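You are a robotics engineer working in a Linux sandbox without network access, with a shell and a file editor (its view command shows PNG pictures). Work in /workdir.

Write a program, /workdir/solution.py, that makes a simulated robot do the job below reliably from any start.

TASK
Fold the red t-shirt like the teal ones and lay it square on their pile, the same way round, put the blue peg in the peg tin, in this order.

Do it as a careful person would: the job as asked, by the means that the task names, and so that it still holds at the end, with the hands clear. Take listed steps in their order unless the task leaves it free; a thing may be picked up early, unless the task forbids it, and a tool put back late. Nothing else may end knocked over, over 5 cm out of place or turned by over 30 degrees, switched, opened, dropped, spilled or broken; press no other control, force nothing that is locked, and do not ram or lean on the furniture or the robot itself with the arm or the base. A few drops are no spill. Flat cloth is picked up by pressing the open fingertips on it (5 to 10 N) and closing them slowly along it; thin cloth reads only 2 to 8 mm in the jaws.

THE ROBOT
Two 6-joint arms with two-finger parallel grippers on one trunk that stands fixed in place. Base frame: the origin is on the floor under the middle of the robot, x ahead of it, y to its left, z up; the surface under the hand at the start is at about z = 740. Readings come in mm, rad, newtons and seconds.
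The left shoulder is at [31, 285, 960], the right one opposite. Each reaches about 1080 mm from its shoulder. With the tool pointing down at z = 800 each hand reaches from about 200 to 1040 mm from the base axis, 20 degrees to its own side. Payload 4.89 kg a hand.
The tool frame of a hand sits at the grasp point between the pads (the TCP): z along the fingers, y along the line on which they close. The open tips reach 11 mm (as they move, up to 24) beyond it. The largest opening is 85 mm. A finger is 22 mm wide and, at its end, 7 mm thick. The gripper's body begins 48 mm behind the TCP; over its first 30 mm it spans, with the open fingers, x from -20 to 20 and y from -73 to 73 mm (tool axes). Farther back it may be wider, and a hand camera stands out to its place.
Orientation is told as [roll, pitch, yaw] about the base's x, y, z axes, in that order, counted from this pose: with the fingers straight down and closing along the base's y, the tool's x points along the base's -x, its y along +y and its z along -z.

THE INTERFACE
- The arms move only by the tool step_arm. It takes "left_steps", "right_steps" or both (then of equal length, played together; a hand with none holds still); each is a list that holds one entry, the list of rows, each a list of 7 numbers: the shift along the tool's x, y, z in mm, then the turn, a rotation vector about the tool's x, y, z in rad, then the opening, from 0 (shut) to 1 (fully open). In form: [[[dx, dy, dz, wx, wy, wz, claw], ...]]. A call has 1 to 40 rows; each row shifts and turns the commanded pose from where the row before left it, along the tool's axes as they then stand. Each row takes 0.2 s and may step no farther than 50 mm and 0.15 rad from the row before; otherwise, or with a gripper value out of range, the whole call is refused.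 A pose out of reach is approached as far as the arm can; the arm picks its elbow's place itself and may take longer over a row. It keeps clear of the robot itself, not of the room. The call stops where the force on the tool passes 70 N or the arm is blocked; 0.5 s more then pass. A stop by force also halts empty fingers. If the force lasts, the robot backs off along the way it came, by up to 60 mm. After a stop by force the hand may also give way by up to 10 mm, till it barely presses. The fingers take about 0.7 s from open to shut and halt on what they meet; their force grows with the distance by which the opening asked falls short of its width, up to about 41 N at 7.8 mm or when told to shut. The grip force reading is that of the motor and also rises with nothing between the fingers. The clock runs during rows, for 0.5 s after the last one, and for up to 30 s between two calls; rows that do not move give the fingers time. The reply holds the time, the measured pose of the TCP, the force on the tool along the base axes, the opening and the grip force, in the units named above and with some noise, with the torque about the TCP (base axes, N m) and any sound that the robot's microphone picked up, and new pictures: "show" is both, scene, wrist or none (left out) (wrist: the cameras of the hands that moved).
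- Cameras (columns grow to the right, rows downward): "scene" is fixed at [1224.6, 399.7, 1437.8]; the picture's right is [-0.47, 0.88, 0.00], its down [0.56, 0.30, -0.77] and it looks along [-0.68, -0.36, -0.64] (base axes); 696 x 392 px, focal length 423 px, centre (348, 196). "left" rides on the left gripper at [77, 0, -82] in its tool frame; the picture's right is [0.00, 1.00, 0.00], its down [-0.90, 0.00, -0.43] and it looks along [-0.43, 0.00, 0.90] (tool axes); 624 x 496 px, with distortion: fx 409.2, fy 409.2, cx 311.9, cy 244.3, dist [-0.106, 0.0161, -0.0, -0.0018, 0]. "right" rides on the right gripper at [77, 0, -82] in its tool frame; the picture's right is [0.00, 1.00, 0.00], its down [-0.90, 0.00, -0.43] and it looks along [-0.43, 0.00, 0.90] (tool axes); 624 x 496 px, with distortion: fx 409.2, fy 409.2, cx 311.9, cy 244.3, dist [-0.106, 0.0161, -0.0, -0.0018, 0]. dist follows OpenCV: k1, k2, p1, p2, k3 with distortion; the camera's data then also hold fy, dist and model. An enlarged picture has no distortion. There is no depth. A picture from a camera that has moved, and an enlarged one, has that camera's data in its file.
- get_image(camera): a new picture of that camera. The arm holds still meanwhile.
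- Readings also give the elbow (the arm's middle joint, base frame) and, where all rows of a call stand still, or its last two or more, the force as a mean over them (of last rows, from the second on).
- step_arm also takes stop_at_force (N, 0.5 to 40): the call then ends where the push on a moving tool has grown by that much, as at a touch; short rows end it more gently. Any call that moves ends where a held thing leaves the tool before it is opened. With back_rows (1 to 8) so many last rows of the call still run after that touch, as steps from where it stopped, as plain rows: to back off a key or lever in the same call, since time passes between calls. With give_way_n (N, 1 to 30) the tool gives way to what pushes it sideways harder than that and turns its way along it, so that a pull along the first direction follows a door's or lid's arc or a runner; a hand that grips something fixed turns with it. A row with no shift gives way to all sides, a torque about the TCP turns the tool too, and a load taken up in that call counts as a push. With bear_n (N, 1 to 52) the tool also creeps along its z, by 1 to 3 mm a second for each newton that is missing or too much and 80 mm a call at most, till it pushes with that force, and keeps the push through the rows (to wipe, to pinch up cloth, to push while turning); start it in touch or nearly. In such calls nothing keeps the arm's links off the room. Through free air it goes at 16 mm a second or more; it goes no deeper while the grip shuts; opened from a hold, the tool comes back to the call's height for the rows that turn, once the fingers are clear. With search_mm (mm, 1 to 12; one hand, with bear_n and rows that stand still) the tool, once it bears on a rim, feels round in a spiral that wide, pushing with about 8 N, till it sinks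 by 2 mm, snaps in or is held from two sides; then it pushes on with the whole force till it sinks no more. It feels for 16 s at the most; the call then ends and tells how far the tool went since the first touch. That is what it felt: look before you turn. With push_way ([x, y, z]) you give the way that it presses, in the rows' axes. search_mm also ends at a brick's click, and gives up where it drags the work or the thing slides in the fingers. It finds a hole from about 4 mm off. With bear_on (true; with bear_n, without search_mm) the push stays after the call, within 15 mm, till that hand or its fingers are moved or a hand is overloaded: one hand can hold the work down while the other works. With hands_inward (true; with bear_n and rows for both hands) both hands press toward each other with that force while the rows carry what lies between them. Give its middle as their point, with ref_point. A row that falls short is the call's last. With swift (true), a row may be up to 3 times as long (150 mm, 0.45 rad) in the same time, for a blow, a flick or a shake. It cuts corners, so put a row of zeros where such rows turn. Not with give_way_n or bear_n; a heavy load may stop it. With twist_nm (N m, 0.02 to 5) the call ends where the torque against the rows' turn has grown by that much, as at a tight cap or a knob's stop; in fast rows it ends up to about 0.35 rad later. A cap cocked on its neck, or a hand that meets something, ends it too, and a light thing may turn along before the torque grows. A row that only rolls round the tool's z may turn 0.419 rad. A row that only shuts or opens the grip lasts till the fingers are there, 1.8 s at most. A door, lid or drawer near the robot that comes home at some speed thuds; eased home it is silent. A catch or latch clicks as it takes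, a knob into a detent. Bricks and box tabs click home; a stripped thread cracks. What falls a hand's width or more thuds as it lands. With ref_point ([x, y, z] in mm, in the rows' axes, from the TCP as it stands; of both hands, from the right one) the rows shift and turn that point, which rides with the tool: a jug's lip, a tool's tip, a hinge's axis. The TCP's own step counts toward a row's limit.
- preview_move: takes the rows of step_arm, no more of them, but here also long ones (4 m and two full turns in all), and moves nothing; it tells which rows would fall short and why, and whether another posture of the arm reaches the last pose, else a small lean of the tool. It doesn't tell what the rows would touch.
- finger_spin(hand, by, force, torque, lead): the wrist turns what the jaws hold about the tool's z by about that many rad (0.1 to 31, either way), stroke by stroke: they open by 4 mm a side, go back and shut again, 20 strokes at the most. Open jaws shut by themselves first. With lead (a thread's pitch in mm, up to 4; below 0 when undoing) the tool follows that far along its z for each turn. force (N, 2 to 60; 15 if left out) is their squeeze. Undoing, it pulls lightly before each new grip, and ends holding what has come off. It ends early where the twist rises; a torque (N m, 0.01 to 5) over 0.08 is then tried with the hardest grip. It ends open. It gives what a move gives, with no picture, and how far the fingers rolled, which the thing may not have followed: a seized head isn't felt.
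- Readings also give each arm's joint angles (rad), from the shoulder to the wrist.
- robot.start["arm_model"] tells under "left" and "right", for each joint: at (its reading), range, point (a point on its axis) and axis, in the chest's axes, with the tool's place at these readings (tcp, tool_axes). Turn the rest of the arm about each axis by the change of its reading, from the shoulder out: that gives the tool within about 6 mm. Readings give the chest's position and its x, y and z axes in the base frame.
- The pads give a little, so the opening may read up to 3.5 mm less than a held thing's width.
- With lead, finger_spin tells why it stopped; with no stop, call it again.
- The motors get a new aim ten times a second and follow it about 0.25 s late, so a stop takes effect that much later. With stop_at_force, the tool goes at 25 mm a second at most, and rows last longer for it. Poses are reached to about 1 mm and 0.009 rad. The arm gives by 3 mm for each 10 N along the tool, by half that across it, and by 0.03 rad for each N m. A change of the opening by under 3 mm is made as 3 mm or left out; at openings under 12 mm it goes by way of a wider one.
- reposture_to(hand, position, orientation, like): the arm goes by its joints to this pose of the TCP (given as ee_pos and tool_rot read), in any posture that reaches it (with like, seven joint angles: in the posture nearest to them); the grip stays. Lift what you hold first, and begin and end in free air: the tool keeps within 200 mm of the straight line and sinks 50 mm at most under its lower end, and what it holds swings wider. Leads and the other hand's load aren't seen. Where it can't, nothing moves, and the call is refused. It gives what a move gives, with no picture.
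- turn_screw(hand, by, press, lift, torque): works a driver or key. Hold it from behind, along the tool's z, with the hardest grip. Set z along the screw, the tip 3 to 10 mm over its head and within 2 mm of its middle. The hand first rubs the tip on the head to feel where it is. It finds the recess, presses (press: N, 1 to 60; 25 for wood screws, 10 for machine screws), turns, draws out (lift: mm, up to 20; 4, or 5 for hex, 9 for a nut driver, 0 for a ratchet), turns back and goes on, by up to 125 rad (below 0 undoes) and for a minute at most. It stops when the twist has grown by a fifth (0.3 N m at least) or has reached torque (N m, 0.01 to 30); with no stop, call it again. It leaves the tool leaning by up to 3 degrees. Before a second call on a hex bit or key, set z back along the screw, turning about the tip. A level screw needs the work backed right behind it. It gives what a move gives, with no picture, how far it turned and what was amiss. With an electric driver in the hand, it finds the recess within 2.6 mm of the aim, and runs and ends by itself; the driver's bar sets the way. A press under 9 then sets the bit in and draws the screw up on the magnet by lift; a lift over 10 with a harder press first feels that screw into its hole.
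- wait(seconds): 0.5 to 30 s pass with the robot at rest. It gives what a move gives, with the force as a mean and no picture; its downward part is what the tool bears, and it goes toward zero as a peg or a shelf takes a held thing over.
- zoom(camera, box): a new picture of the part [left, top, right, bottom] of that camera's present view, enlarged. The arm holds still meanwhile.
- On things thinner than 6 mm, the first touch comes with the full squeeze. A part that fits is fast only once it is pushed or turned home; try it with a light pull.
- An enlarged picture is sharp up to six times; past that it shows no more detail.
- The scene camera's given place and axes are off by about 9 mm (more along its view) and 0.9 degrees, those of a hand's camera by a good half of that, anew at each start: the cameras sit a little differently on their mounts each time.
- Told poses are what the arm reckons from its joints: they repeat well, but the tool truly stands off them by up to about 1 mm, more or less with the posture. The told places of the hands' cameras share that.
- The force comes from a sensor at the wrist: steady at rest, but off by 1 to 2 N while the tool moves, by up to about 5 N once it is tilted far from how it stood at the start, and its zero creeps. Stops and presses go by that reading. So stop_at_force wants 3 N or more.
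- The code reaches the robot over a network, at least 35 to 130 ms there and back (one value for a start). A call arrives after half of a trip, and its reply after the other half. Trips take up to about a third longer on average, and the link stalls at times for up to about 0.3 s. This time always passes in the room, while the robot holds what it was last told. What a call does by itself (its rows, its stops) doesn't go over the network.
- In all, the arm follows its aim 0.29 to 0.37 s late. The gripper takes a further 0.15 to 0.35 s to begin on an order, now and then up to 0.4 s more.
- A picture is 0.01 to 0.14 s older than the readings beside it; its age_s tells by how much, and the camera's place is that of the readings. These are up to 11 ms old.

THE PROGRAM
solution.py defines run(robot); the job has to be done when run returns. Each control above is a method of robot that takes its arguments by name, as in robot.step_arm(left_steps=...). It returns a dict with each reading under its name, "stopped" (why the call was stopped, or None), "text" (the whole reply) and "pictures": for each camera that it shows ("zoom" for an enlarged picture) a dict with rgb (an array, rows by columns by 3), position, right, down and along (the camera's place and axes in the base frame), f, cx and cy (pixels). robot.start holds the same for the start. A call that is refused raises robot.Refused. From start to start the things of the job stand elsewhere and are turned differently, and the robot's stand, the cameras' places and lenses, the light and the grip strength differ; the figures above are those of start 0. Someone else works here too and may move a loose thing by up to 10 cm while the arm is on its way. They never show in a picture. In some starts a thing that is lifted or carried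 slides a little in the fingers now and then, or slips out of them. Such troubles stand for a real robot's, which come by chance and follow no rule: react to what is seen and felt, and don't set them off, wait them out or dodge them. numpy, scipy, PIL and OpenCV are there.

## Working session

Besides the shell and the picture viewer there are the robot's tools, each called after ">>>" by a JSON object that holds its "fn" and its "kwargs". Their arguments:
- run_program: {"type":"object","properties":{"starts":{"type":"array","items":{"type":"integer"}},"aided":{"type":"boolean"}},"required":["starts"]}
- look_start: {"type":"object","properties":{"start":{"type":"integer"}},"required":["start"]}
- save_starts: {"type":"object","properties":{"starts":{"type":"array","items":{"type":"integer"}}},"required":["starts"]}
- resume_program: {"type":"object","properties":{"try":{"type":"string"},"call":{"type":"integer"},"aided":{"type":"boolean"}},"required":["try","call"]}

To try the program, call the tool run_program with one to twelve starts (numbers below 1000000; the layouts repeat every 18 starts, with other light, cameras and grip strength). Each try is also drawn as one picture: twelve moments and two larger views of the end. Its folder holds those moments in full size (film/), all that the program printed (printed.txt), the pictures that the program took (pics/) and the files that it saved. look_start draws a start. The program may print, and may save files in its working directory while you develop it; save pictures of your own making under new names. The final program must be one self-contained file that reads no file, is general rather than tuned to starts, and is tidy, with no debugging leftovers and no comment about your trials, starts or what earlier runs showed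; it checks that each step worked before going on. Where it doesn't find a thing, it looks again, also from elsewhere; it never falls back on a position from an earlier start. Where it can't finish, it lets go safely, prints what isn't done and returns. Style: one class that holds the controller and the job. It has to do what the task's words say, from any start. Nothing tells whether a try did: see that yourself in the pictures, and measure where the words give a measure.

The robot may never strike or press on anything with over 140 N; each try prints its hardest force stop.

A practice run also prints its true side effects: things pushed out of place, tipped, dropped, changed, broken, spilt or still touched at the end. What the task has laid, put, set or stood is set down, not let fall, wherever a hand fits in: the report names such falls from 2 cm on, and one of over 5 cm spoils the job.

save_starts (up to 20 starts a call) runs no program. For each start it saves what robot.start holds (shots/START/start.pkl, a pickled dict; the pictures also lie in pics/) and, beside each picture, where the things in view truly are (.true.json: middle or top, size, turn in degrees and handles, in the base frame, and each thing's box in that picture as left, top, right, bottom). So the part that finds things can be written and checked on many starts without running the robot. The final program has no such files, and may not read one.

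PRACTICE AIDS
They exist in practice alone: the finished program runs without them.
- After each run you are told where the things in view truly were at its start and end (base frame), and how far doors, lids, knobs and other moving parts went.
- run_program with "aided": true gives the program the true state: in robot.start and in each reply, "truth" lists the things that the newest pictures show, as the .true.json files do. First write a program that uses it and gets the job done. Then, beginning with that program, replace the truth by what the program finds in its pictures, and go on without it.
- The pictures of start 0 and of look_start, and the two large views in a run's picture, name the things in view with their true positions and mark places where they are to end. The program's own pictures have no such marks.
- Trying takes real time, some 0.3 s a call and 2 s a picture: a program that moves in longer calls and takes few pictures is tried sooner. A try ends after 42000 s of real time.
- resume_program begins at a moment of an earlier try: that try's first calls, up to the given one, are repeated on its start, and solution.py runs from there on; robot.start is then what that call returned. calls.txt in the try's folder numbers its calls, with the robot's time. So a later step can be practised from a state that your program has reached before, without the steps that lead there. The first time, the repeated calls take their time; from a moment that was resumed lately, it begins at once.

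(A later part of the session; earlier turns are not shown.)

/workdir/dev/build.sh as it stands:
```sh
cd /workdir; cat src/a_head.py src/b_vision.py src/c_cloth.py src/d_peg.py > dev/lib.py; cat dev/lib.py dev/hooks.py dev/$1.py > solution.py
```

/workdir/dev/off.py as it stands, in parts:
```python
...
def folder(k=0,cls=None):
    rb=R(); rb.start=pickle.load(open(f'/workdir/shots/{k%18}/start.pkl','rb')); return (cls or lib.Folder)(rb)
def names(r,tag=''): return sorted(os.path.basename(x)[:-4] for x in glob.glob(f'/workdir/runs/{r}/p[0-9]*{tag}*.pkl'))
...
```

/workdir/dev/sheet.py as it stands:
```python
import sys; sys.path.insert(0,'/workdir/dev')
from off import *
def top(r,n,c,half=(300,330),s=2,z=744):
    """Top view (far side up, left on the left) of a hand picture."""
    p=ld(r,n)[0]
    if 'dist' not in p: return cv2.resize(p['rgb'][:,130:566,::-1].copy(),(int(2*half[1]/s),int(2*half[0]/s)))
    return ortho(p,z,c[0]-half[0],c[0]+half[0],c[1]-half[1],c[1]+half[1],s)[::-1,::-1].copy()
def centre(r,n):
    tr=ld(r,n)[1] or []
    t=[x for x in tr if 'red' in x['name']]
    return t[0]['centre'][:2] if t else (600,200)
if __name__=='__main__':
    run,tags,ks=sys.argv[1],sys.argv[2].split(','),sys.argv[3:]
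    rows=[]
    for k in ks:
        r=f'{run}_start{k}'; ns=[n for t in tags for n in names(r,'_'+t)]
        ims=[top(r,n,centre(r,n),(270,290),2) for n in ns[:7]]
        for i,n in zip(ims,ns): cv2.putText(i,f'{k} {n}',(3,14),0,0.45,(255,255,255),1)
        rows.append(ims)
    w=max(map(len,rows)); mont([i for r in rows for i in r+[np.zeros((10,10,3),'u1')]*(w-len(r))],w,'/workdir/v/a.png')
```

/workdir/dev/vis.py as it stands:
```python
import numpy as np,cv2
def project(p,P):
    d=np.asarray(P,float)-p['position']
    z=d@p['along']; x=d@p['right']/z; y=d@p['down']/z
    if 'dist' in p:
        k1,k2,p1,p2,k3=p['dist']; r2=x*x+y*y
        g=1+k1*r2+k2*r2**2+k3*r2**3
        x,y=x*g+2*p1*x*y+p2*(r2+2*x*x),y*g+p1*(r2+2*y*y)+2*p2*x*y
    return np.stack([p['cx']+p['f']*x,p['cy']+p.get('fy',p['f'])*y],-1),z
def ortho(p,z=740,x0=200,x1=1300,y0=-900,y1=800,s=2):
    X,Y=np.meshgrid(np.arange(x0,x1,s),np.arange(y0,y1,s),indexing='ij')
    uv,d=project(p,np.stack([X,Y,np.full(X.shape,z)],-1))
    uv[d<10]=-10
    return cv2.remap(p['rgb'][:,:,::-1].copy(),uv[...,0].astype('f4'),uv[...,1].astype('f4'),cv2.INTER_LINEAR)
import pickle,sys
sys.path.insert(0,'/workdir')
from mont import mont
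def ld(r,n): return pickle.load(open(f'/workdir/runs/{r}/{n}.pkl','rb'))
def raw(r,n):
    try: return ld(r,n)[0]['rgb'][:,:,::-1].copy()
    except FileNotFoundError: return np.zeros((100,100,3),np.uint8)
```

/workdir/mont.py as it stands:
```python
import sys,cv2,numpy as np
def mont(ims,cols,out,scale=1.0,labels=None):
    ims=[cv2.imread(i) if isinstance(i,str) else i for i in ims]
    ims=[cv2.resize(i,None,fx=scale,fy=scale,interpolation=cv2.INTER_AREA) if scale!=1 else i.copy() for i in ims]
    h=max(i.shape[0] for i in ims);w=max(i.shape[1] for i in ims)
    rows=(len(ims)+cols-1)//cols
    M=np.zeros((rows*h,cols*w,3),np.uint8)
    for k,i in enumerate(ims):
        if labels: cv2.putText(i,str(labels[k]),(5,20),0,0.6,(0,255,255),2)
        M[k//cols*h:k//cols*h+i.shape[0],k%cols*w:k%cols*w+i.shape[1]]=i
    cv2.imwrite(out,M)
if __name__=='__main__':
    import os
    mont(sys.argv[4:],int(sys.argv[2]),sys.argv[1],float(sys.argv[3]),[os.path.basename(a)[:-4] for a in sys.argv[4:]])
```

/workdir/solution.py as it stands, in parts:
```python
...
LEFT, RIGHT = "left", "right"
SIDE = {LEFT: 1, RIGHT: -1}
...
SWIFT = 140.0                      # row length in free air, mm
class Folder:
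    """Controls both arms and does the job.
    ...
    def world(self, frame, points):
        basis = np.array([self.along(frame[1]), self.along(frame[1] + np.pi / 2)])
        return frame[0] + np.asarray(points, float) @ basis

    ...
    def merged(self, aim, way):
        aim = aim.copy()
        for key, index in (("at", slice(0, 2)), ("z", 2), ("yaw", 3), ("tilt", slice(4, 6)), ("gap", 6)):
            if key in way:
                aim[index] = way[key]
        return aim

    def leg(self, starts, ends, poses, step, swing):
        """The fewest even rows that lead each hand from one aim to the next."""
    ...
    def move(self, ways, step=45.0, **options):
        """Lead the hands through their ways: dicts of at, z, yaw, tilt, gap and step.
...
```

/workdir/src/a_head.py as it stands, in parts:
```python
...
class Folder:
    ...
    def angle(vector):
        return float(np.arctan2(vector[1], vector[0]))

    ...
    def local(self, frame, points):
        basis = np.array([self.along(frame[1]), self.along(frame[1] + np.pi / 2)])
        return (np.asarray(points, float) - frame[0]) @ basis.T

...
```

```bash
cd /workdir && cat dev/off.py && for k in 56 57 65 61 69 71 55 60 62 67 70 59; do echo == $k; grep RES runs/013_start$k/log.txt | grep -v "pile\|RES C" | cut -c5-170; done
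```

```text
"""Offline helpers: rebuild a Folder from a try's pickles."""
import sys,glob,os; sys.path.insert(0,'/workdir/dev')
from vis import *
import lib
class R:
    def get_image(s,camera): return {'pictures':{camera:s.p}}
def folder(k=0,cls=None):
    rb=R(); rb.start=pickle.load(open(f'/workdir/shots/{k%18}/start.pkl','rb')); return (cls or lib.Folder)(rb)
def names(r,tag=''): return sorted(os.path.basename(x)[:-4] for x in glob.glob(f'/workdir/runs/{r}/p[0-9]*{tag}*.pkl'))
def shot(f,r,n,use_mount=True):
    p,tr,mount,pose,table=ld(r,n); f.robot.p=p; f.table=table
    h=[x for x in open(f'/workdir/runs/{r}/log.txt') if x.startswith(f'#{int(n[1:4])} pic')][0].split()[2]
    f.lens[h]=(np.array([[p['f'],0,p['cx']],[0,p['fy'],p['cy']],[0,0,1]]),np.array(p['dist'],float))
    if use_mount: f.mount[h]=mount
    sh=f.snap(h); sh['pose']=pose; sh['rgb']=p['rgb']; sh['truth']=tr; return sh
== 56
2 ((4, 46, 0, 0, 14), (4, 46, 40, 0, 14), 28, -14, 55, 36, (0.5, 10, 10))
flat [-13.  10.] -0.005 446 162 1.1 151696 [[113.0, 217.0], [146.0, -212.0]]
prof [[88, 88, 89, 84, 86, 86, 85, 86, 86, 81], [90, 93, 99, 104, 110, 111, 110, 104, 98, 95]]
strip 446 200
half [ -14. -107.] [209. 103.]
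gaps 7.3 7.3
done [-112.  -97.] [106. 100.]
== 57
3 ((-8, 40, 0, 0, 14), (-8, 40, 40, 0, 14), 28, -5, 62, 42, (0.5, 40, 25))
flat [-6.  7.] 0.001 440 161 0.6 146360 [[116.0, 219.0], [146.0, -198.0]]
prof [[89, 92, 91, 87, 88, 88, 92, 90, 92, 92], [83, 91, 97, 98, 98, 97, 97, 96, 95, 94]]
strip 445 190
half [ -1. -99.] [218. 100.]
gaps 8.3 6.8
done [-103. -100.] [126. 102.]
== 65
11 ((4, 46, 40, 12, 10), (-8, 36, 25, 10, 10), 28, 5, 55, 42, (0, 50, 25))
flat [-3.  7.] -0.005 436 160 1.0 143616 [[145.0, 190.0], [142.0, -200.0]]
prof [[96, 102, 104, 104, 107, 109, 112, 109, 104, 98], [88, 92, 93, 96, 97, 97, 96, 95, 93, 92]]
strip 442 209
half [  -5. -107.] [219. 113.]
gaps 4.3 8.2
done [-109. -104.] [120. 110.]
== 61
7 ((4, 46, 40, 0, 14), (4, 46, 0, 0, 14), 34, -5, 55, 36, (0.8, 20, 20))
flat [-10.  -2.] 0.013 441 162 0.9 148702 [[147.0, 203.0], [114.0, -215.0]]
prof [[91, 98, 101, 103, 107, 109, 105, 98, 93, 84], [82, 86, 89, 91, 91, 92, 91, 93, 92, 91]]
strip 443 202
half [ -10. -102.] [214. 107.]
gaps 4.8 6.0
done [-111. -107.] [111. 102.]
== 69
15 ((-8, 40, 40, 0, 14), (-8, 40, 0, 0, 14), 34, 5, 62, 36, (0.5, 40, 25))
flat [-8.  3.] 0.003 441 164 1.1 146923 [[146.0, 196.0], [120.0, -221.0]]
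prof [[82, 94, 94, 95, 94, 95, 99, 93, 94, 92], [78, 85, 86, 85, 86, 84, 84, 83, 80, 77]]
strip 450 185
half [  1. -95.] [223. 105.]
gaps 6.6 7.3
done [-116.  -92.] [117. 106.]
== 71
17 ((-8, 36, 25, 10, 10), (4, 46, 40, 12, 10), 34, -14, 50, 42, (0.5, 40, 25))
flat [-4. -1.] 0.009 436 162 1.2 146396 [[132.0, 212.0], [148.0, -191.0]]
prof [[102, 102, 101, 97, 98, 97, 97, 97, 93, 88], [88, 93, 103, 105, 104, 103, 102, 101, 97, 93]]
strip 437 208
half [ -17. -106.] [206. 103.]
gaps 8.4 6.8
done [-107. -107.] [110.  99.]
== 55
1 ((4, 46, 40, 0, 14), (-8, 40, 40, 0, 14), 28, -5, 55, 42, (0.5, 10, 10))
flat [-5. -2.] 0.019 439 162 0.8 149109 [[146.0, 207.0], [147.0, -194.0]]
prof [[99, 103, 101, 101, 106, 109, 108, 102, 95, 85], [82, 91, 92, 94, 94, 94, 95, 94, 93, 86]]
strip 445 205
half [   2. -100.] [226. 114.]
gaps 8.3 6.5
done [-109. -103.] [119. 105.]
== 60
6 ((-8, 40, 40, 0, 14), (4, 46, 40, 0, 14), 28, 5, 50, 36, (0.8, 20, 20))
flat [-3. -6.] 0.017 437 160 0.6 145547 [[145.0, 196.0], [144.0, -196.0]]
prof [[100, 102, 101, 97, 96, 93, 97, 98, 96, 91], [87, 94, 99, 104, 108, 109, 108, 103, 99, 94]]
strip 439 211
== 62
8 ((4, 46, 40, 12, 10), (-8, 40, 40, 0, 14), 22, -14, 62, 42, (0, 50, 25))
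flat [-4. -0.] 0.001 438 161 0.9 147546 [[143.0, 203.0], [142.0, -195.0]]
prof [[100, 105, 105, 104, 105, 106, 108, 103, 101, 95], [91, 97, 99, 97, 101, 99, 98, 95, 91, 85]]
strip 442 209
half [ -13. -105.] [211. 108.]
gaps 8.0 8.3
done [-107. -105.] [119. 107.]
== 67
13 ((-8, 36, 25, 10, 10), (-8, 36, 25, 10, 10), 22, -5, 50, 36, (0.5, 40, 25))
flat [-18. -14.] 0.046 449 161 0.9 150650 [[144.0, 212.0], [132.0, -213.0]]
prof [[81, 89, 93, 94, 95, 97, 99, 97, 95, 97], [80, 84, 86, 88, 90, 89, 86, 86, 84, 80]]
strip 447 189
half [ -8. -98.] [217. 101.]
gaps 7.3 7.3
done [-113. -100.] [114. 102.]
== 70
16 ((4, 46, 40, 0, 14), (4, 46, 40, 0, 14), 22, -5, 55, 48, (0.5, 25, 15))
flat [-11.  -7.] 0.033 445 161 0.8 148030 [[147.0, 207.0], [147.0, -196.0]]
prof [[92, 97, 99, 99, 103, 107, 106, 99, 89, 77], [88, 94, 99, 103, 106, 108, 109, 106, 101, 98]]
strip 447 216
half [ -20. -117.] [210. 117.]
gaps 7.2 6.4
done [-114. -106.] [104. 111.]
== 59
5 ((-8, 40, 40, 0, 14), (-8, 40, 40, 0, 14), 28, -5, 55, 36, (0.5, 60, 35))
flat [-9.  5.] 0.0 442 162 0.9 150667 [[141.0, 199.0], [146.0, -205.0]]
prof [[92, 95, 99, 98, 99, 97, 94, 85, 79, 79], [83, 89, 92, 95, 98, 99, 99, 99, 99, 97]]
strip 446 199
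half [  -6. -106.] [218. 105.]
gaps 4.8 6.8
done [-104. -108.] [121. 117.]
```

```bash
cd /workdir && cat dev/vis.py && cat > dev/grid.py <<'E'
import sys; sys.path.insert(0,'/workdir/dev')
from sheet import *
run,tag,half,s,cols=sys.argv[1],sys.argv[2],eval(sys.argv[3]),float(sys.argv[4]),int(sys.argv[5])
ims=[]
for k in sys.argv[6:]:
    r=f'{run}_start{k}'
    ns=[n for n in names(r,'_'+tag) if 'dist' in ld(r,n)[0]]
    if not ns: continue
    n=ns[-1] if tag!='done' else ns[0]
    st=pickle.load(open(f'/workdir/runs/{r}/s{n[1:4]}.pkl','rb'))
    c=st['pile'][0] if tag=='done' else centre(r,n)
    i=top(r,n,c,half,s,z=740+(66 if tag=='done' else 10)); cv2.putText(i,f'{k} {n}',(3,14),0,0.45,(255,255,255),1); ims.append(i)
mont(ims,cols,'/workdir/v/a.png')
E
python3 dev/grid.py 013 done "(160,160)" 0.85 4 56 57 65 61 69 71 55 62 67 70 59
```

```text
import numpy as np,cv2
def project(p,P):
    d=np.asarray(P,float)-p['position']
    z=d@p['along']; x=d@p['right']/z; y=d@p['down']/z
    if 'dist' in p:
        k1,k2,p1,p2,k3=p['dist']; r2=x*x+y*y
        g=1+k1*r2+k2*r2**2+k3*r2**3
        x,y=x*g+2*p1*x*y+p2*(r2+2*x*x),y*g+p1*(r2+2*y*y)+2*p2*x*y
    return np.stack([p['cx']+p['f']*x,p['cy']+p.get('fy',p['f'])*y],-1),z
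def ortho(p,z=740,x0=200,x1=1300,y0=-900,y1=800,s=2):
    X,Y=np.meshgrid(np.arange(x0,x1,s),np.arange(y0,y1,s),indexing='ij')
    uv,d=project(p,np.stack([X,Y,np.full(X.shape,z)],-1))
    uv[d<10]=-10
    return cv2.remap(p['rgb'][:,:,::-1].copy(),uv[...,0].astype('f4'),uv[...,1].astype('f4'),cv2.INTER_LINEAR)
import pickle,sys
sys.path.insert(0,'/workdir')
from mont import mont
def ld(r,n): return pickle.load(open(f'/workdir/runs/{r}/{n}.pkl','rb'))
def raw(r,n):
    try: return ld(r,n)[0]['rgb'][:,:,::-1].copy()
    except FileNotFoundError: return np.zeros((100,100,3),np.uint8)
```

View /workdir/v/a.png

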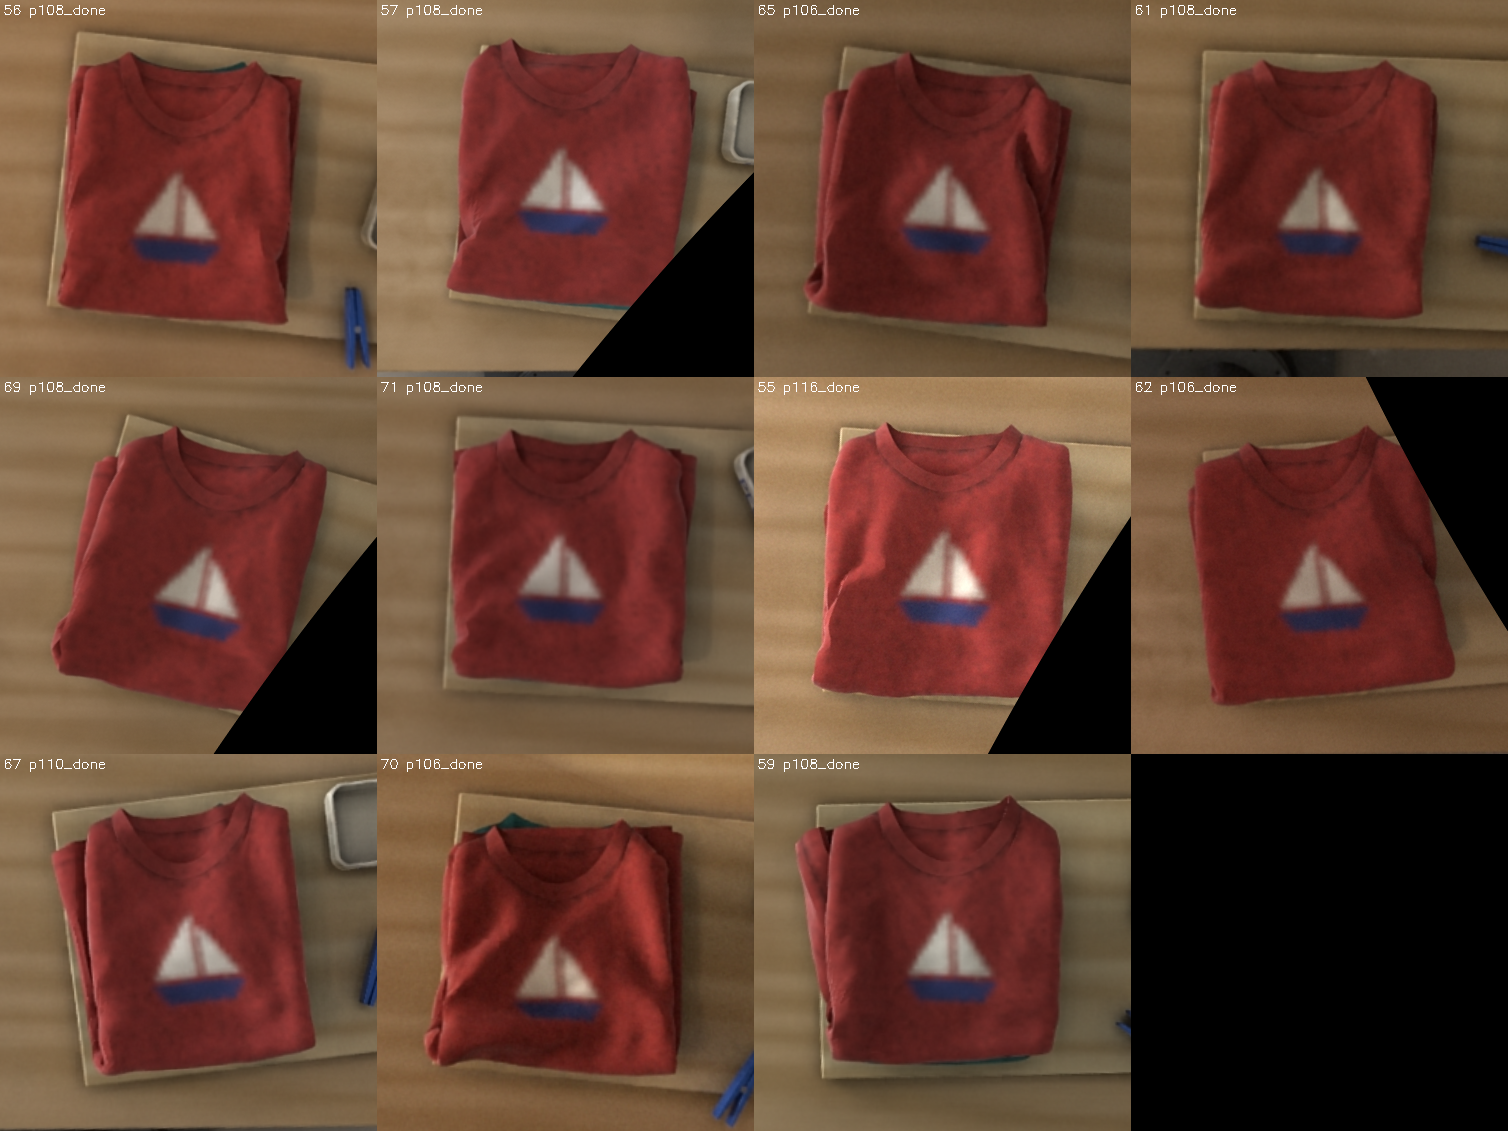

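```bash
cd /workdir && python3 dev/grid.py 013 strip "(270,140)" 1.1 6 56 57 65 61 69 71 55 60 62 67 70 59 && cp v/a.png v/b.png && python3 dev/grid.py 013 half "(150,140)" 0.9 4 56 57 65 61 69 71 55 62 67 70 59; tail -22 runs/013_start60/log.txt | cut -c1-260
```

```text
#89 t=140.8 real 2932 n=3 l [784, 375, 768] F [0.1, 0.2, 0.3] w 43.5; r [747, 250, 768] F [-0.2, 0.7, 1.0] w 43.9;
#90 t=142.3 real 2982 n=4 l [764, 381, 772] F [0.5, 0.0, 1.8] w 2.7; r [727, 256, 773] F [0.1, 0.2, 1.0] w 2.7;
#91 t=146.5 real 3126 n=17 l [398, 478, 784] F [1.0, -0.2, 0.8] w 2.7; r [363, 358, 786] F [0.4, 0.3, 0.8] w 2.7;
#92 t=147.8 real 3167 n=6 l [371, 485, 784] F [0.3, -0.2, 0.2] w 33.7; r [346, 362, 786] F [0.0, -0.3, -0.1] w 33.7; right hand out of reach, approached as far as the arm can: row 3 (row 3: the arm would meet the other arm; short by 9.0 mm and 0.0 rad)
Traceback (most recent call last):
  File "solution.py", line 990, in run
    u=f.take_end(o,frame,1,inset,0.5,5); f.fold_over(frame,u,short+inset,arc)
                                         ~~~~~~~~~~~^^^^^^^^^^^^^^^^^^^^^^^^^
  File "solution.py", line 844, in fold_over
    self.release(SIDE, 34, -28 * self.along(frame[1]))
    ~~~~~~~~~~~~^^^^^^^^^^^^^^^^^^^^^^^^^^^^^^^^^^^^^^
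  File "solution.py", line 612, in release
    self.move(ways)
    ~~~~~~~~~^^^^^^
  File "solution.py", line 225, in move
    if self.play(parts, options):
       ~~~~~~~~~^^^^^^^^^^^^^^^^
  File "solution.py", line 247, in play
    raise RuntimeError(stop or "an arm fell short of its aim")
RuntimeError: an arm fell short of its aim

#93 pic scene fail [[376, 461, 748], [369, 403, 750], [470, 425, 755], [458, 358, 752]] [356, 427, 742] 793
```

View /workdir/v/b.png

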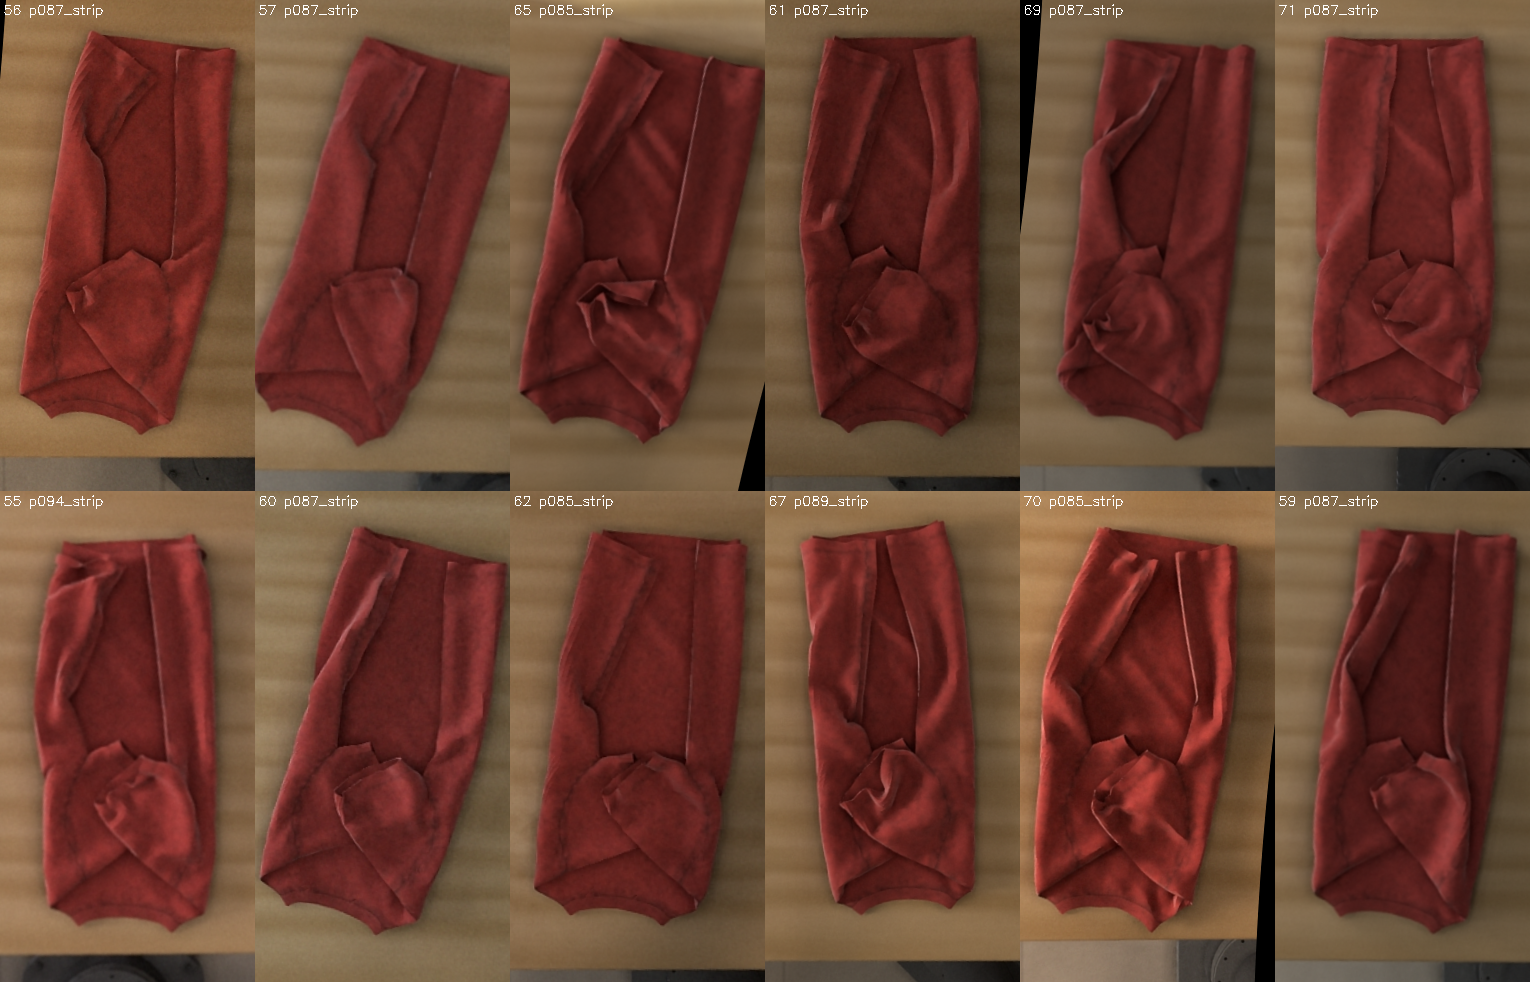

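View /workdir/v/a.png

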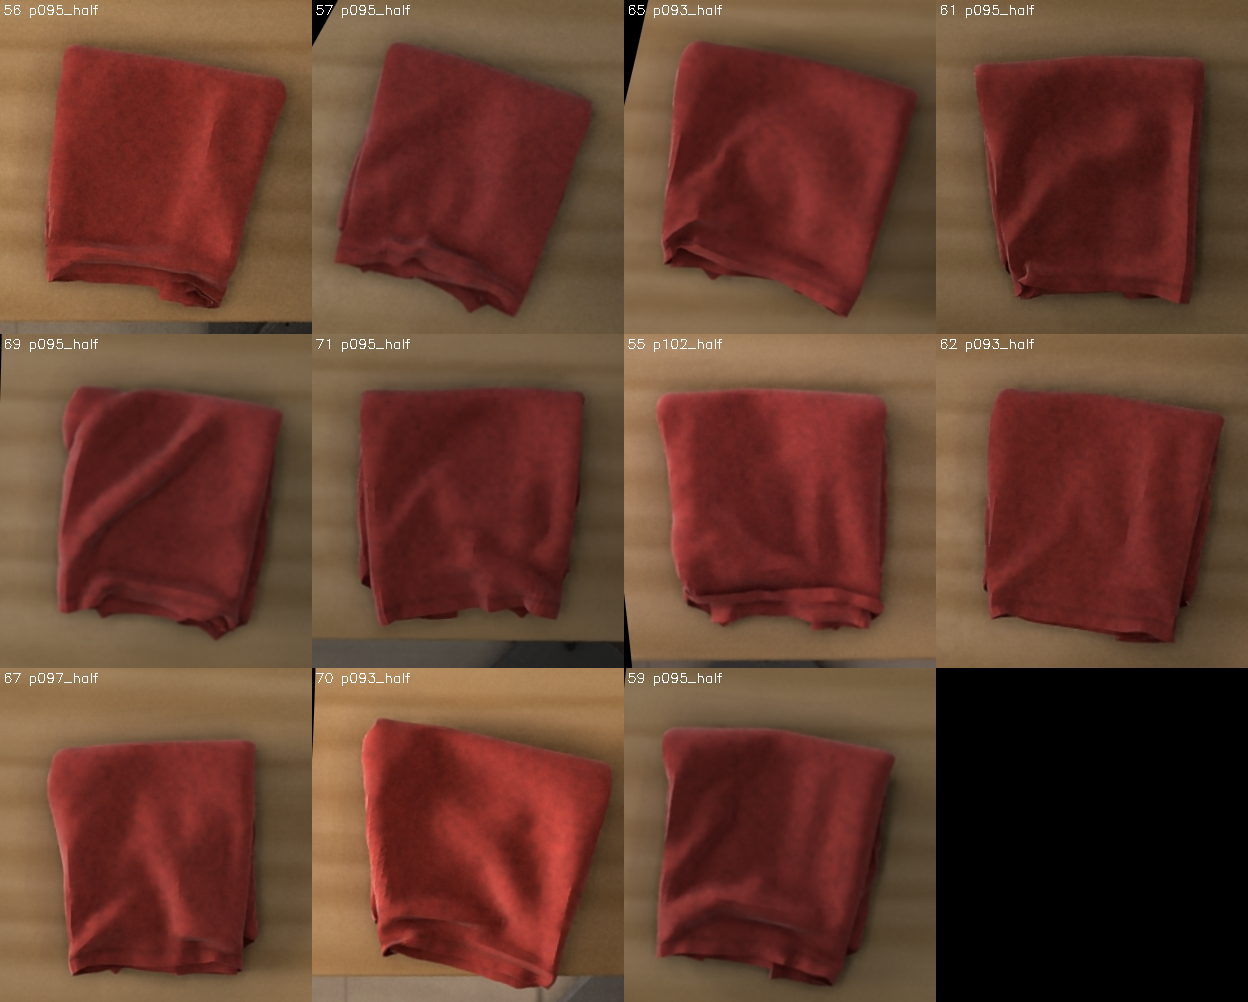

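```bash
cd /workdir && ls runs/013_start57 | head -50 | tr '\n' ' '; ls runs/013_start57/film; cat > dev/sc.py <<'E'
import sys; sys.path.insert(0,'/workdir/dev')
from sheet import *
run,tag=sys.argv[1:3]; ims=[]
for k in sys.argv[3:]:
    r=f'{run}_start{k}'
    for n in names(r,'_lift')+names(r,'_done'):
        p,tr=ld(r,n)[:2]
        if 'dist' in p: continue
        t=[x for x in tr if 'red' in x['name']][0]
        c=project(p,t['centre'])[0]; im=cv2.getRectSubPix(p['rgb'][:,:,::-1].copy(),(130,130),tuple(map(float,c)))
        im=cv2.resize(im,(300,300),interpolation=cv2.INTER_CUBIC); cv2.putText(im,f'{k} {n}',(3,14),0,0.45,(255,255,255),1); ims.append(im)
mont(ims,4,'/workdir/v/a.png')
E
python3 dev/sc.py 013 x 57 67 59 71
```

```text
calls.txt film film.png log.txt p002_survey.pkl p003_survey.pkl p005_survey.pkl p006_survey.pkl p008_survey.pkl p009_survey.pkl p011_survey.pkl p012_survey.pkl p014_survey.pkl p015_survey.pkl p020_pile.pkl p024_pile.pkl p026_heap.pkl p034_mid.pkl p045_C.pkl p047_C.pkl p059_flat.pkl p061_flat.pkl p073_side.pkl p075_side.pkl p087_strip.pkl p095_half.pkl p100_lift.pkl p102_lift.pkl p104_lift.pkl p108_done.pkl p109_done.pkl pics printed.txt s002.pkl s003.pkl s005.pkl s006.pkl s008.pkl s009.pkl s011.pkl s012.pkl s014.pkl s015.pkl s020.pkl s024.pkl s026.pkl s034.pkl s045.pkl s047.pkl s059.pkl 00_0s.png
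01_19s.png
02_31s.png
03_50s.png
04_66s.png
05_87s.png
06_99s.png
07_118s.png
08_133s.png
09_160s.png
10_171s.png
11_181s.png
```

View /workdir/v/a.png

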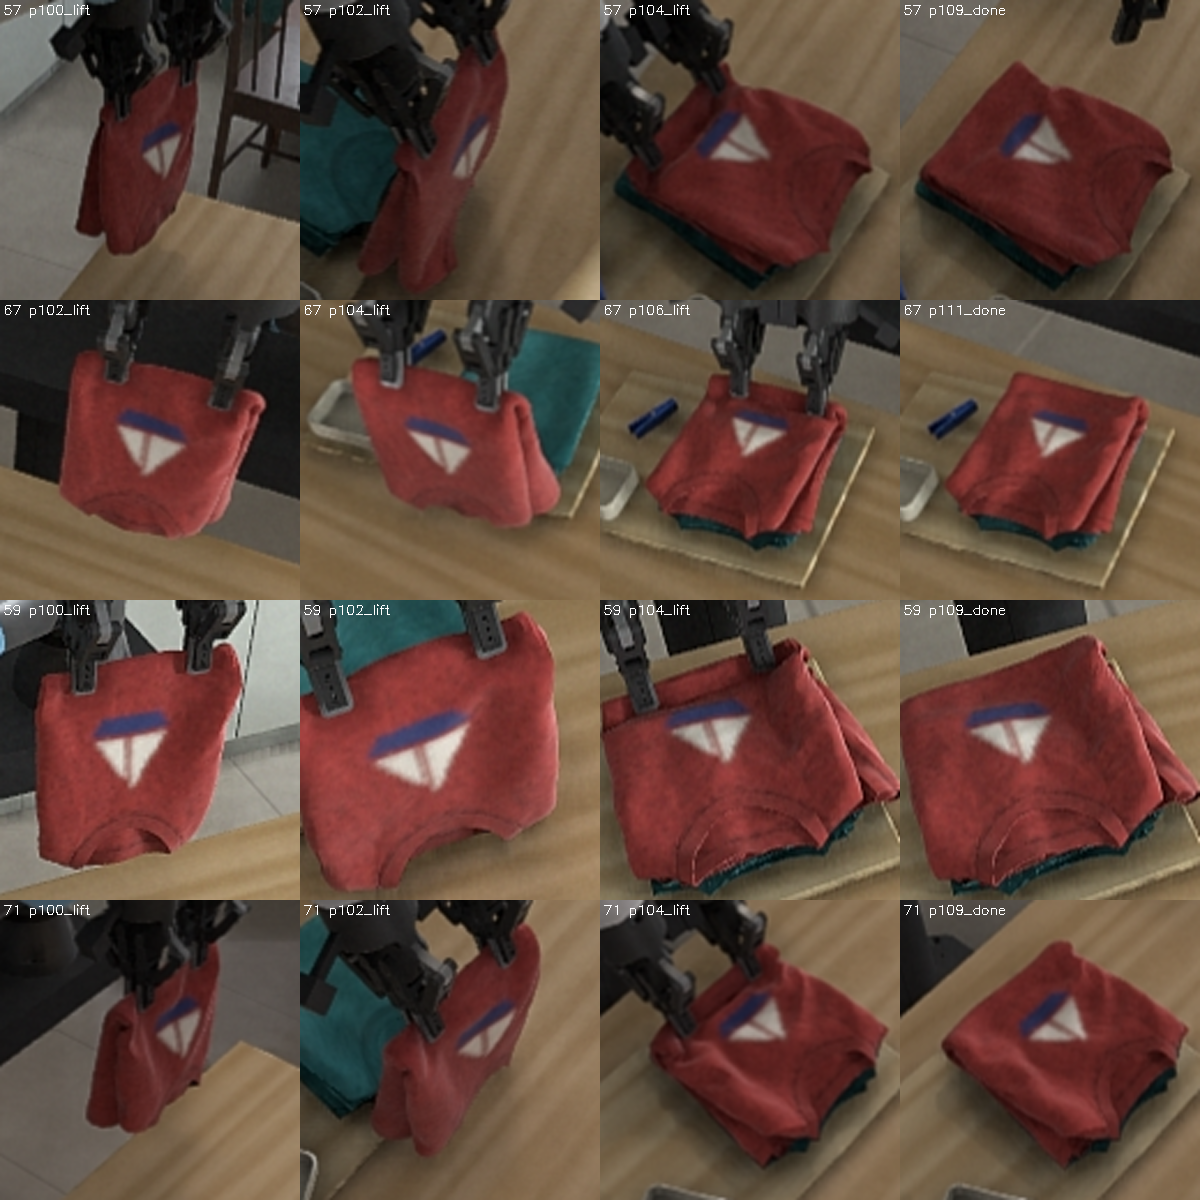

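```bash
cd /workdir && cat > dev/trk.py <<'E'
import sys; sys.path.insert(0,'/workdir/dev')
from sheet import *
run=sys.argv[1]
for k in sys.argv[2:]:
    r=f'{run}_start{k}'; out=[]
    for n in names(r,'_strip')[-1:]+names(r,'_half')[-1:]+names(r,'_lift')+names(r,'_done')[:1]:
        p,tr=ld(r,n)[:2]; t=[x for x in tr if 'red' in x['name']][0]
        st=pickle.load(open(f'/workdir/runs/{r}/s{n[1:4]}.pkl','rb')); f=folder()
        if 'lift' in n:
            a,b=st['aim']['left'][:2],st['aim']['right'][:2]; fr=((a+b)/2,f.angle(a-b)-np.pi/2)
        else: fr=st['pile'] if 'done' in n else st['frame']
        c=np.array(t['own_corners'])[:2,:2]; v=f.local(fr,np.vstack([c,t['neck'][:2]]))[:,1]
        out.append('%s %3d %3d n%3d'%(n[5:7],*v))
    print(k,' | '.join(out))
E
python3 dev/trk.py 013 56 57 65 61 69 71 55 62 67 70 59; grep -h "RES C" runs/01[123]_start*/log.txt | awk '{print $(NF-2),$(NF-1),$NF}' | tr '\n' ';'
```

```text
56 st  -2 -34 n  0 | ha   2 -34 n -4 | li  46 -50 n -3 | li  46 -51 n -3 | li  48 -52 n  0 | do  48 -52 n  0
57 st  17 -27 n  3 | ha  20 -31 n  4 | li  37 -52 n  8 | li  41 -54 n  5 | li  45 -54 n 11 | do  46 -53 n 12
65 st  33 -27 n -5 | ha  34 -37 n -8 | li  86 -63 n-13 | li  90 -62 n -9 | li 102 -62 n-11 | do 102 -62 n-11
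61 st   5 -18 n  5 | ha   9 -20 n  4 | li  53 -68 n -2 | li  42 -61 n  0 | li  36 -66 n -6 | do  36 -66 n -7
69 st  17 -12 n  4 | ha  29 -17 n -3 | li  72 -26 n -2 | li  69 -28 n -5 | li  78 -31 n -4 | do  78 -32 n -4
71 st  14 -33 n  5 | ha  20 -29 n  4 | li  39 -69 n  1 | li  40 -73 n  0 | li  41 -76 n -1 | do  41 -76 n -1
55 st  10 -28 n 12 | ha  63 -25 n 10 | li  95 -49 n  3 | li  58 -48 n 12 | li  78 -52 n  0 | do  78 -52 n  0
62 st  17 -30 n  2 | ha  18 -32 n  0 | li  62 -54 n  1 | li  63 -55 n  1 | li  65 -48 n  0 | do  65 -48 n  0
67 st  23   0 n  0 | ha  21  -6 n -2 | li  55 -43 n -4 | li  53 -37 n -6 | li  49 -44 n-12 | do  49 -44 n-12
70 st   4 -28 n  6 | ha   5 -28 n  6 | li  51 -72 n  8 | li  49 -71 n  6 | li  56 -65 n  9 | do  55 -65 n  8
59 st  19 -27 n  8 | ha  39 -12 n  0 | li  89 -36 n -6 | li  96 -36 n -5 | li 114 -34 n-14 | do 113 -34 n-14
161 1.4 110678;164 1.6 107176;153 2.5 99338;162 1.0 105452;162 1.5 108533;161 1.6 102725;157 1.4 101603;161 1.8 106844;159 1.2 102522;159 1.6 101979;157 1.5 101956;160 1.6 102716;160 1.5 104363;156 1.4 100880;160 1.3 104352;158 1.0 101572;160 0.8 99342;159 1.8 103268;158 1.2 102826;161 1.6 108432;160 1.3 107003;161 1.9 107811;156 1.9 100414;161 1.3 99678;162 1.3 106280;142 2.5 91612;157 1.8 101298;158 1.4 101772;159 1.4 96346;161 1.5 103217;162 1.2 110697;161 1.2 106012;161 1.4 103702;
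```

```bash
cd /workdir && cat > dev/t6.py <<'E'
def run(robot):
    f=Folder(robot); out=open('log.txt','w')
    def pair(x,y,a,span,z):
        fr=(np.array([x,y],float),a)
        return {h:dict(at=f.world(fr,(0,s*span/2)),z=z,yaw=a-s*np.pi/2,tilt=(0,0),gap=34) for h,s in SIDE.items()}
    f.move({h:[w] for h,w in pair(560,200,0,200,250).items()},SWIFT)
    for span in (96,110,124):
      for a in (0,-0.3):
        for y in (120,250,350,430):
            f.move({h:[w] for h,w in pair(560,y,a,span+10,110).items()},SWIFT)
            ends={h:f.merged(f.aim[h],w) for h,w in pair(530,y,a,span,24).items()}
            rows=f.leg(f.aim,ends,f.sent,45,.14); allr={h:list(rows[h]) for h in SIDE}; n0=len(allr[LEFT])
            for x in range(520,270,-10):
                e2={h:f.merged(f.aim[h],w) for h,w in pair(x,y,a,span,24).items()}
                r=f.leg(ends,e2,{h:allr[h][-1][2] for h in SIDE},45,.4); ends=e2
                for h in SIDE: allr[h]+=r[h]
            r=robot.preview_move(**{h+'_steps':[[[float(v) for v in q[0]] for q in allr[h]]] for h in SIDE})
            import re
            t=r['text']; m=re.search(r'rows? (\d+)',t)
            print(span,a,y,'first short x',520-10*(int(m.group(1))-n0-1) if m else None,t[:230].replace('\n',' '),file=out,flush=True)
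E
sh dev/build.sh t6; cp solution.py /tmp/t6.py; echo built
```

```text
built
```

>>> {"fn": "run_program", "kwargs": {"starts": [6], "aided": true}}

```text
start 6: the program ran to its end; ended at 43 s after 49 calls; force stops 0; side effects: none; picture: runs/014_start6/film.png
truly, at the start (base frame, mm): red t-shirt middle [651.0, 518.0, 778.0], its own corners (two of the hem, then the upper outer ends) [[669.0, 446.0, 741.0], [639.0, 514.0, 741.0], [731.0, 591.0, 741.0], [580.0, 450.0, 741.0]], the middle of its top edge [642.0, 597.0, 747.0], 18% lying open; blue peg middle [451.0, -310.0, 748.0], turned 177.0 degrees; linen tin top [543.0, -167.0, 754.0], turned -92.0 degrees; folded teal t-shirt middle [470.0, 27.0, 781.0], turned -90.0 degrees; peg tin middle [543.0, -167.0, 764.0], turned -92.0 degrees; folded teal t-shirt middle [468.0, 18.0, 760.0], turned -93.0 degrees; linen board middle [467.0, -43.0, 745.0], turned -92.0 degrees
truly, at the end (base frame, mm): red t-shirt middle [651.0, 518.0, 778.0], its own corners (two of the hem, then the upper outer ends) [[669.0, 446.0, 741.0], [639.0, 514.0, 741.0], [731.0, 591.0, 741.0], [580.0, 450.0, 741.0]], the middle of its top edge [642.0, 597.0, 747.0], 18% lying open; blue peg middle [451.0, -310.0, 748.0], turned 177.0 degrees; linen tin top [543.0, -167.0, 754.0], turned -92.0 degrees; folded teal t-shirt middle [470.0, 27.0, 781.0], turned -90.0 degrees; folded teal t-shirt middle [468.0, 18.0, 760.0], turned -93.0 degrees; linen board middle [467.0, -43.0, 745.0], turned -92.0 degrees
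```

```bash
cd /workdir && cut -c1-200 runs/014_start6/log.txt
```

```text
96 0 120 first short x None every row is in reach
96 0 250 first short x 280 left hand would fall short: row 28 (row 28: the arm would meet the other arm; short by 6.0 mm and 0.017 rad; another posture of the arm reaches the last pose)
96 0 350 first short x None every row is in reach
96 0 430 first short x 330 right hand would fall short: row 23, 24, 25, 26, 27, 28 (row 23: the arm would meet the other arm; short by 8.0 mm and 0.0 rad; no clear posture reaches the last pose from h
96 -0.3 120 first short x None every row is in reach
96 -0.3 250 first short x None every row is in reach
96 -0.3 350 first short x 330 right hand would fall short: row 23 (row 23: the arm would meet the other arm; short by 8.0 mm and 0.0 rad; another posture of the arm reaches the last pose)
96 -0.3 430 first short x 500 right hand would fall short: row 6, 7, 24, 25, 26, 27, 28 (row 6: the arm would meet the other arm; short by 5.0 mm and 0.0 rad; no clear posture reaches the last pose fr
110 0 120 first short x None every row is in reach
110 0 250 first short x None every row is in reach
110 0 350 first short x 300 right hand would fall short: row 26 (row 26: the arm would meet the other arm; short by 9.0 mm and 0.0 rad; another posture of the arm reaches the last pose)
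110 0 430 first short x 320 right hand would fall short: row 24, 25, 26, 27, 28 (row 24: the arm would meet the other arm; short by 8.0 mm and 0.0 rad; no clear posture reaches the last pose from here
110 -0.3 120 first short x None every row is in reach
110 -0.3 250 first short x None every row is in reach
110 -0.3 350 first short x 320 right hand would fall short: row 24 (row 24: the arm would meet the other arm; short by 8.0 mm and 0.0 rad; another posture of the arm reaches the last pose)
110 -0.3 430 first short x 460 right hand would fall short: row 10, 24, 25, 26, 27, 28 (row 10: the arm would meet the other arm; short by 4.0 mm and 0.0 rad; no clear posture reaches the last pose fr
124 0 120 first short x None every row is in reach
124 0 250 first short x None every row is in reach
124 0 350 first short x None every row is in reach
124 0 430 first short x 310 right hand would fall short: row 25, 26 (row 25: the arm would meet the other arm; short by 5.0 mm and 0.0 rad; no clear posture reaches the last pose from here; it does wi
124 -0.3 120 first short x None every row is in reach
124 -0.3 250 first short x None every row is in reach
124 -0.3 350 first short x 300 right hand would fall short: row 26, 27 (row 26: the arm would meet the other arm; short by 10.0 mm and 0.0 rad; another posture of the arm reaches the last pose)
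124 -0.3 430 first short x 390 right hand would fall short: row 17, 20, 23, 24, 25, 26, 27, 28 (row 17: the arm would meet the other arm; short by 4.0 mm and 0.0 rad; no clear posture reaches the last
```

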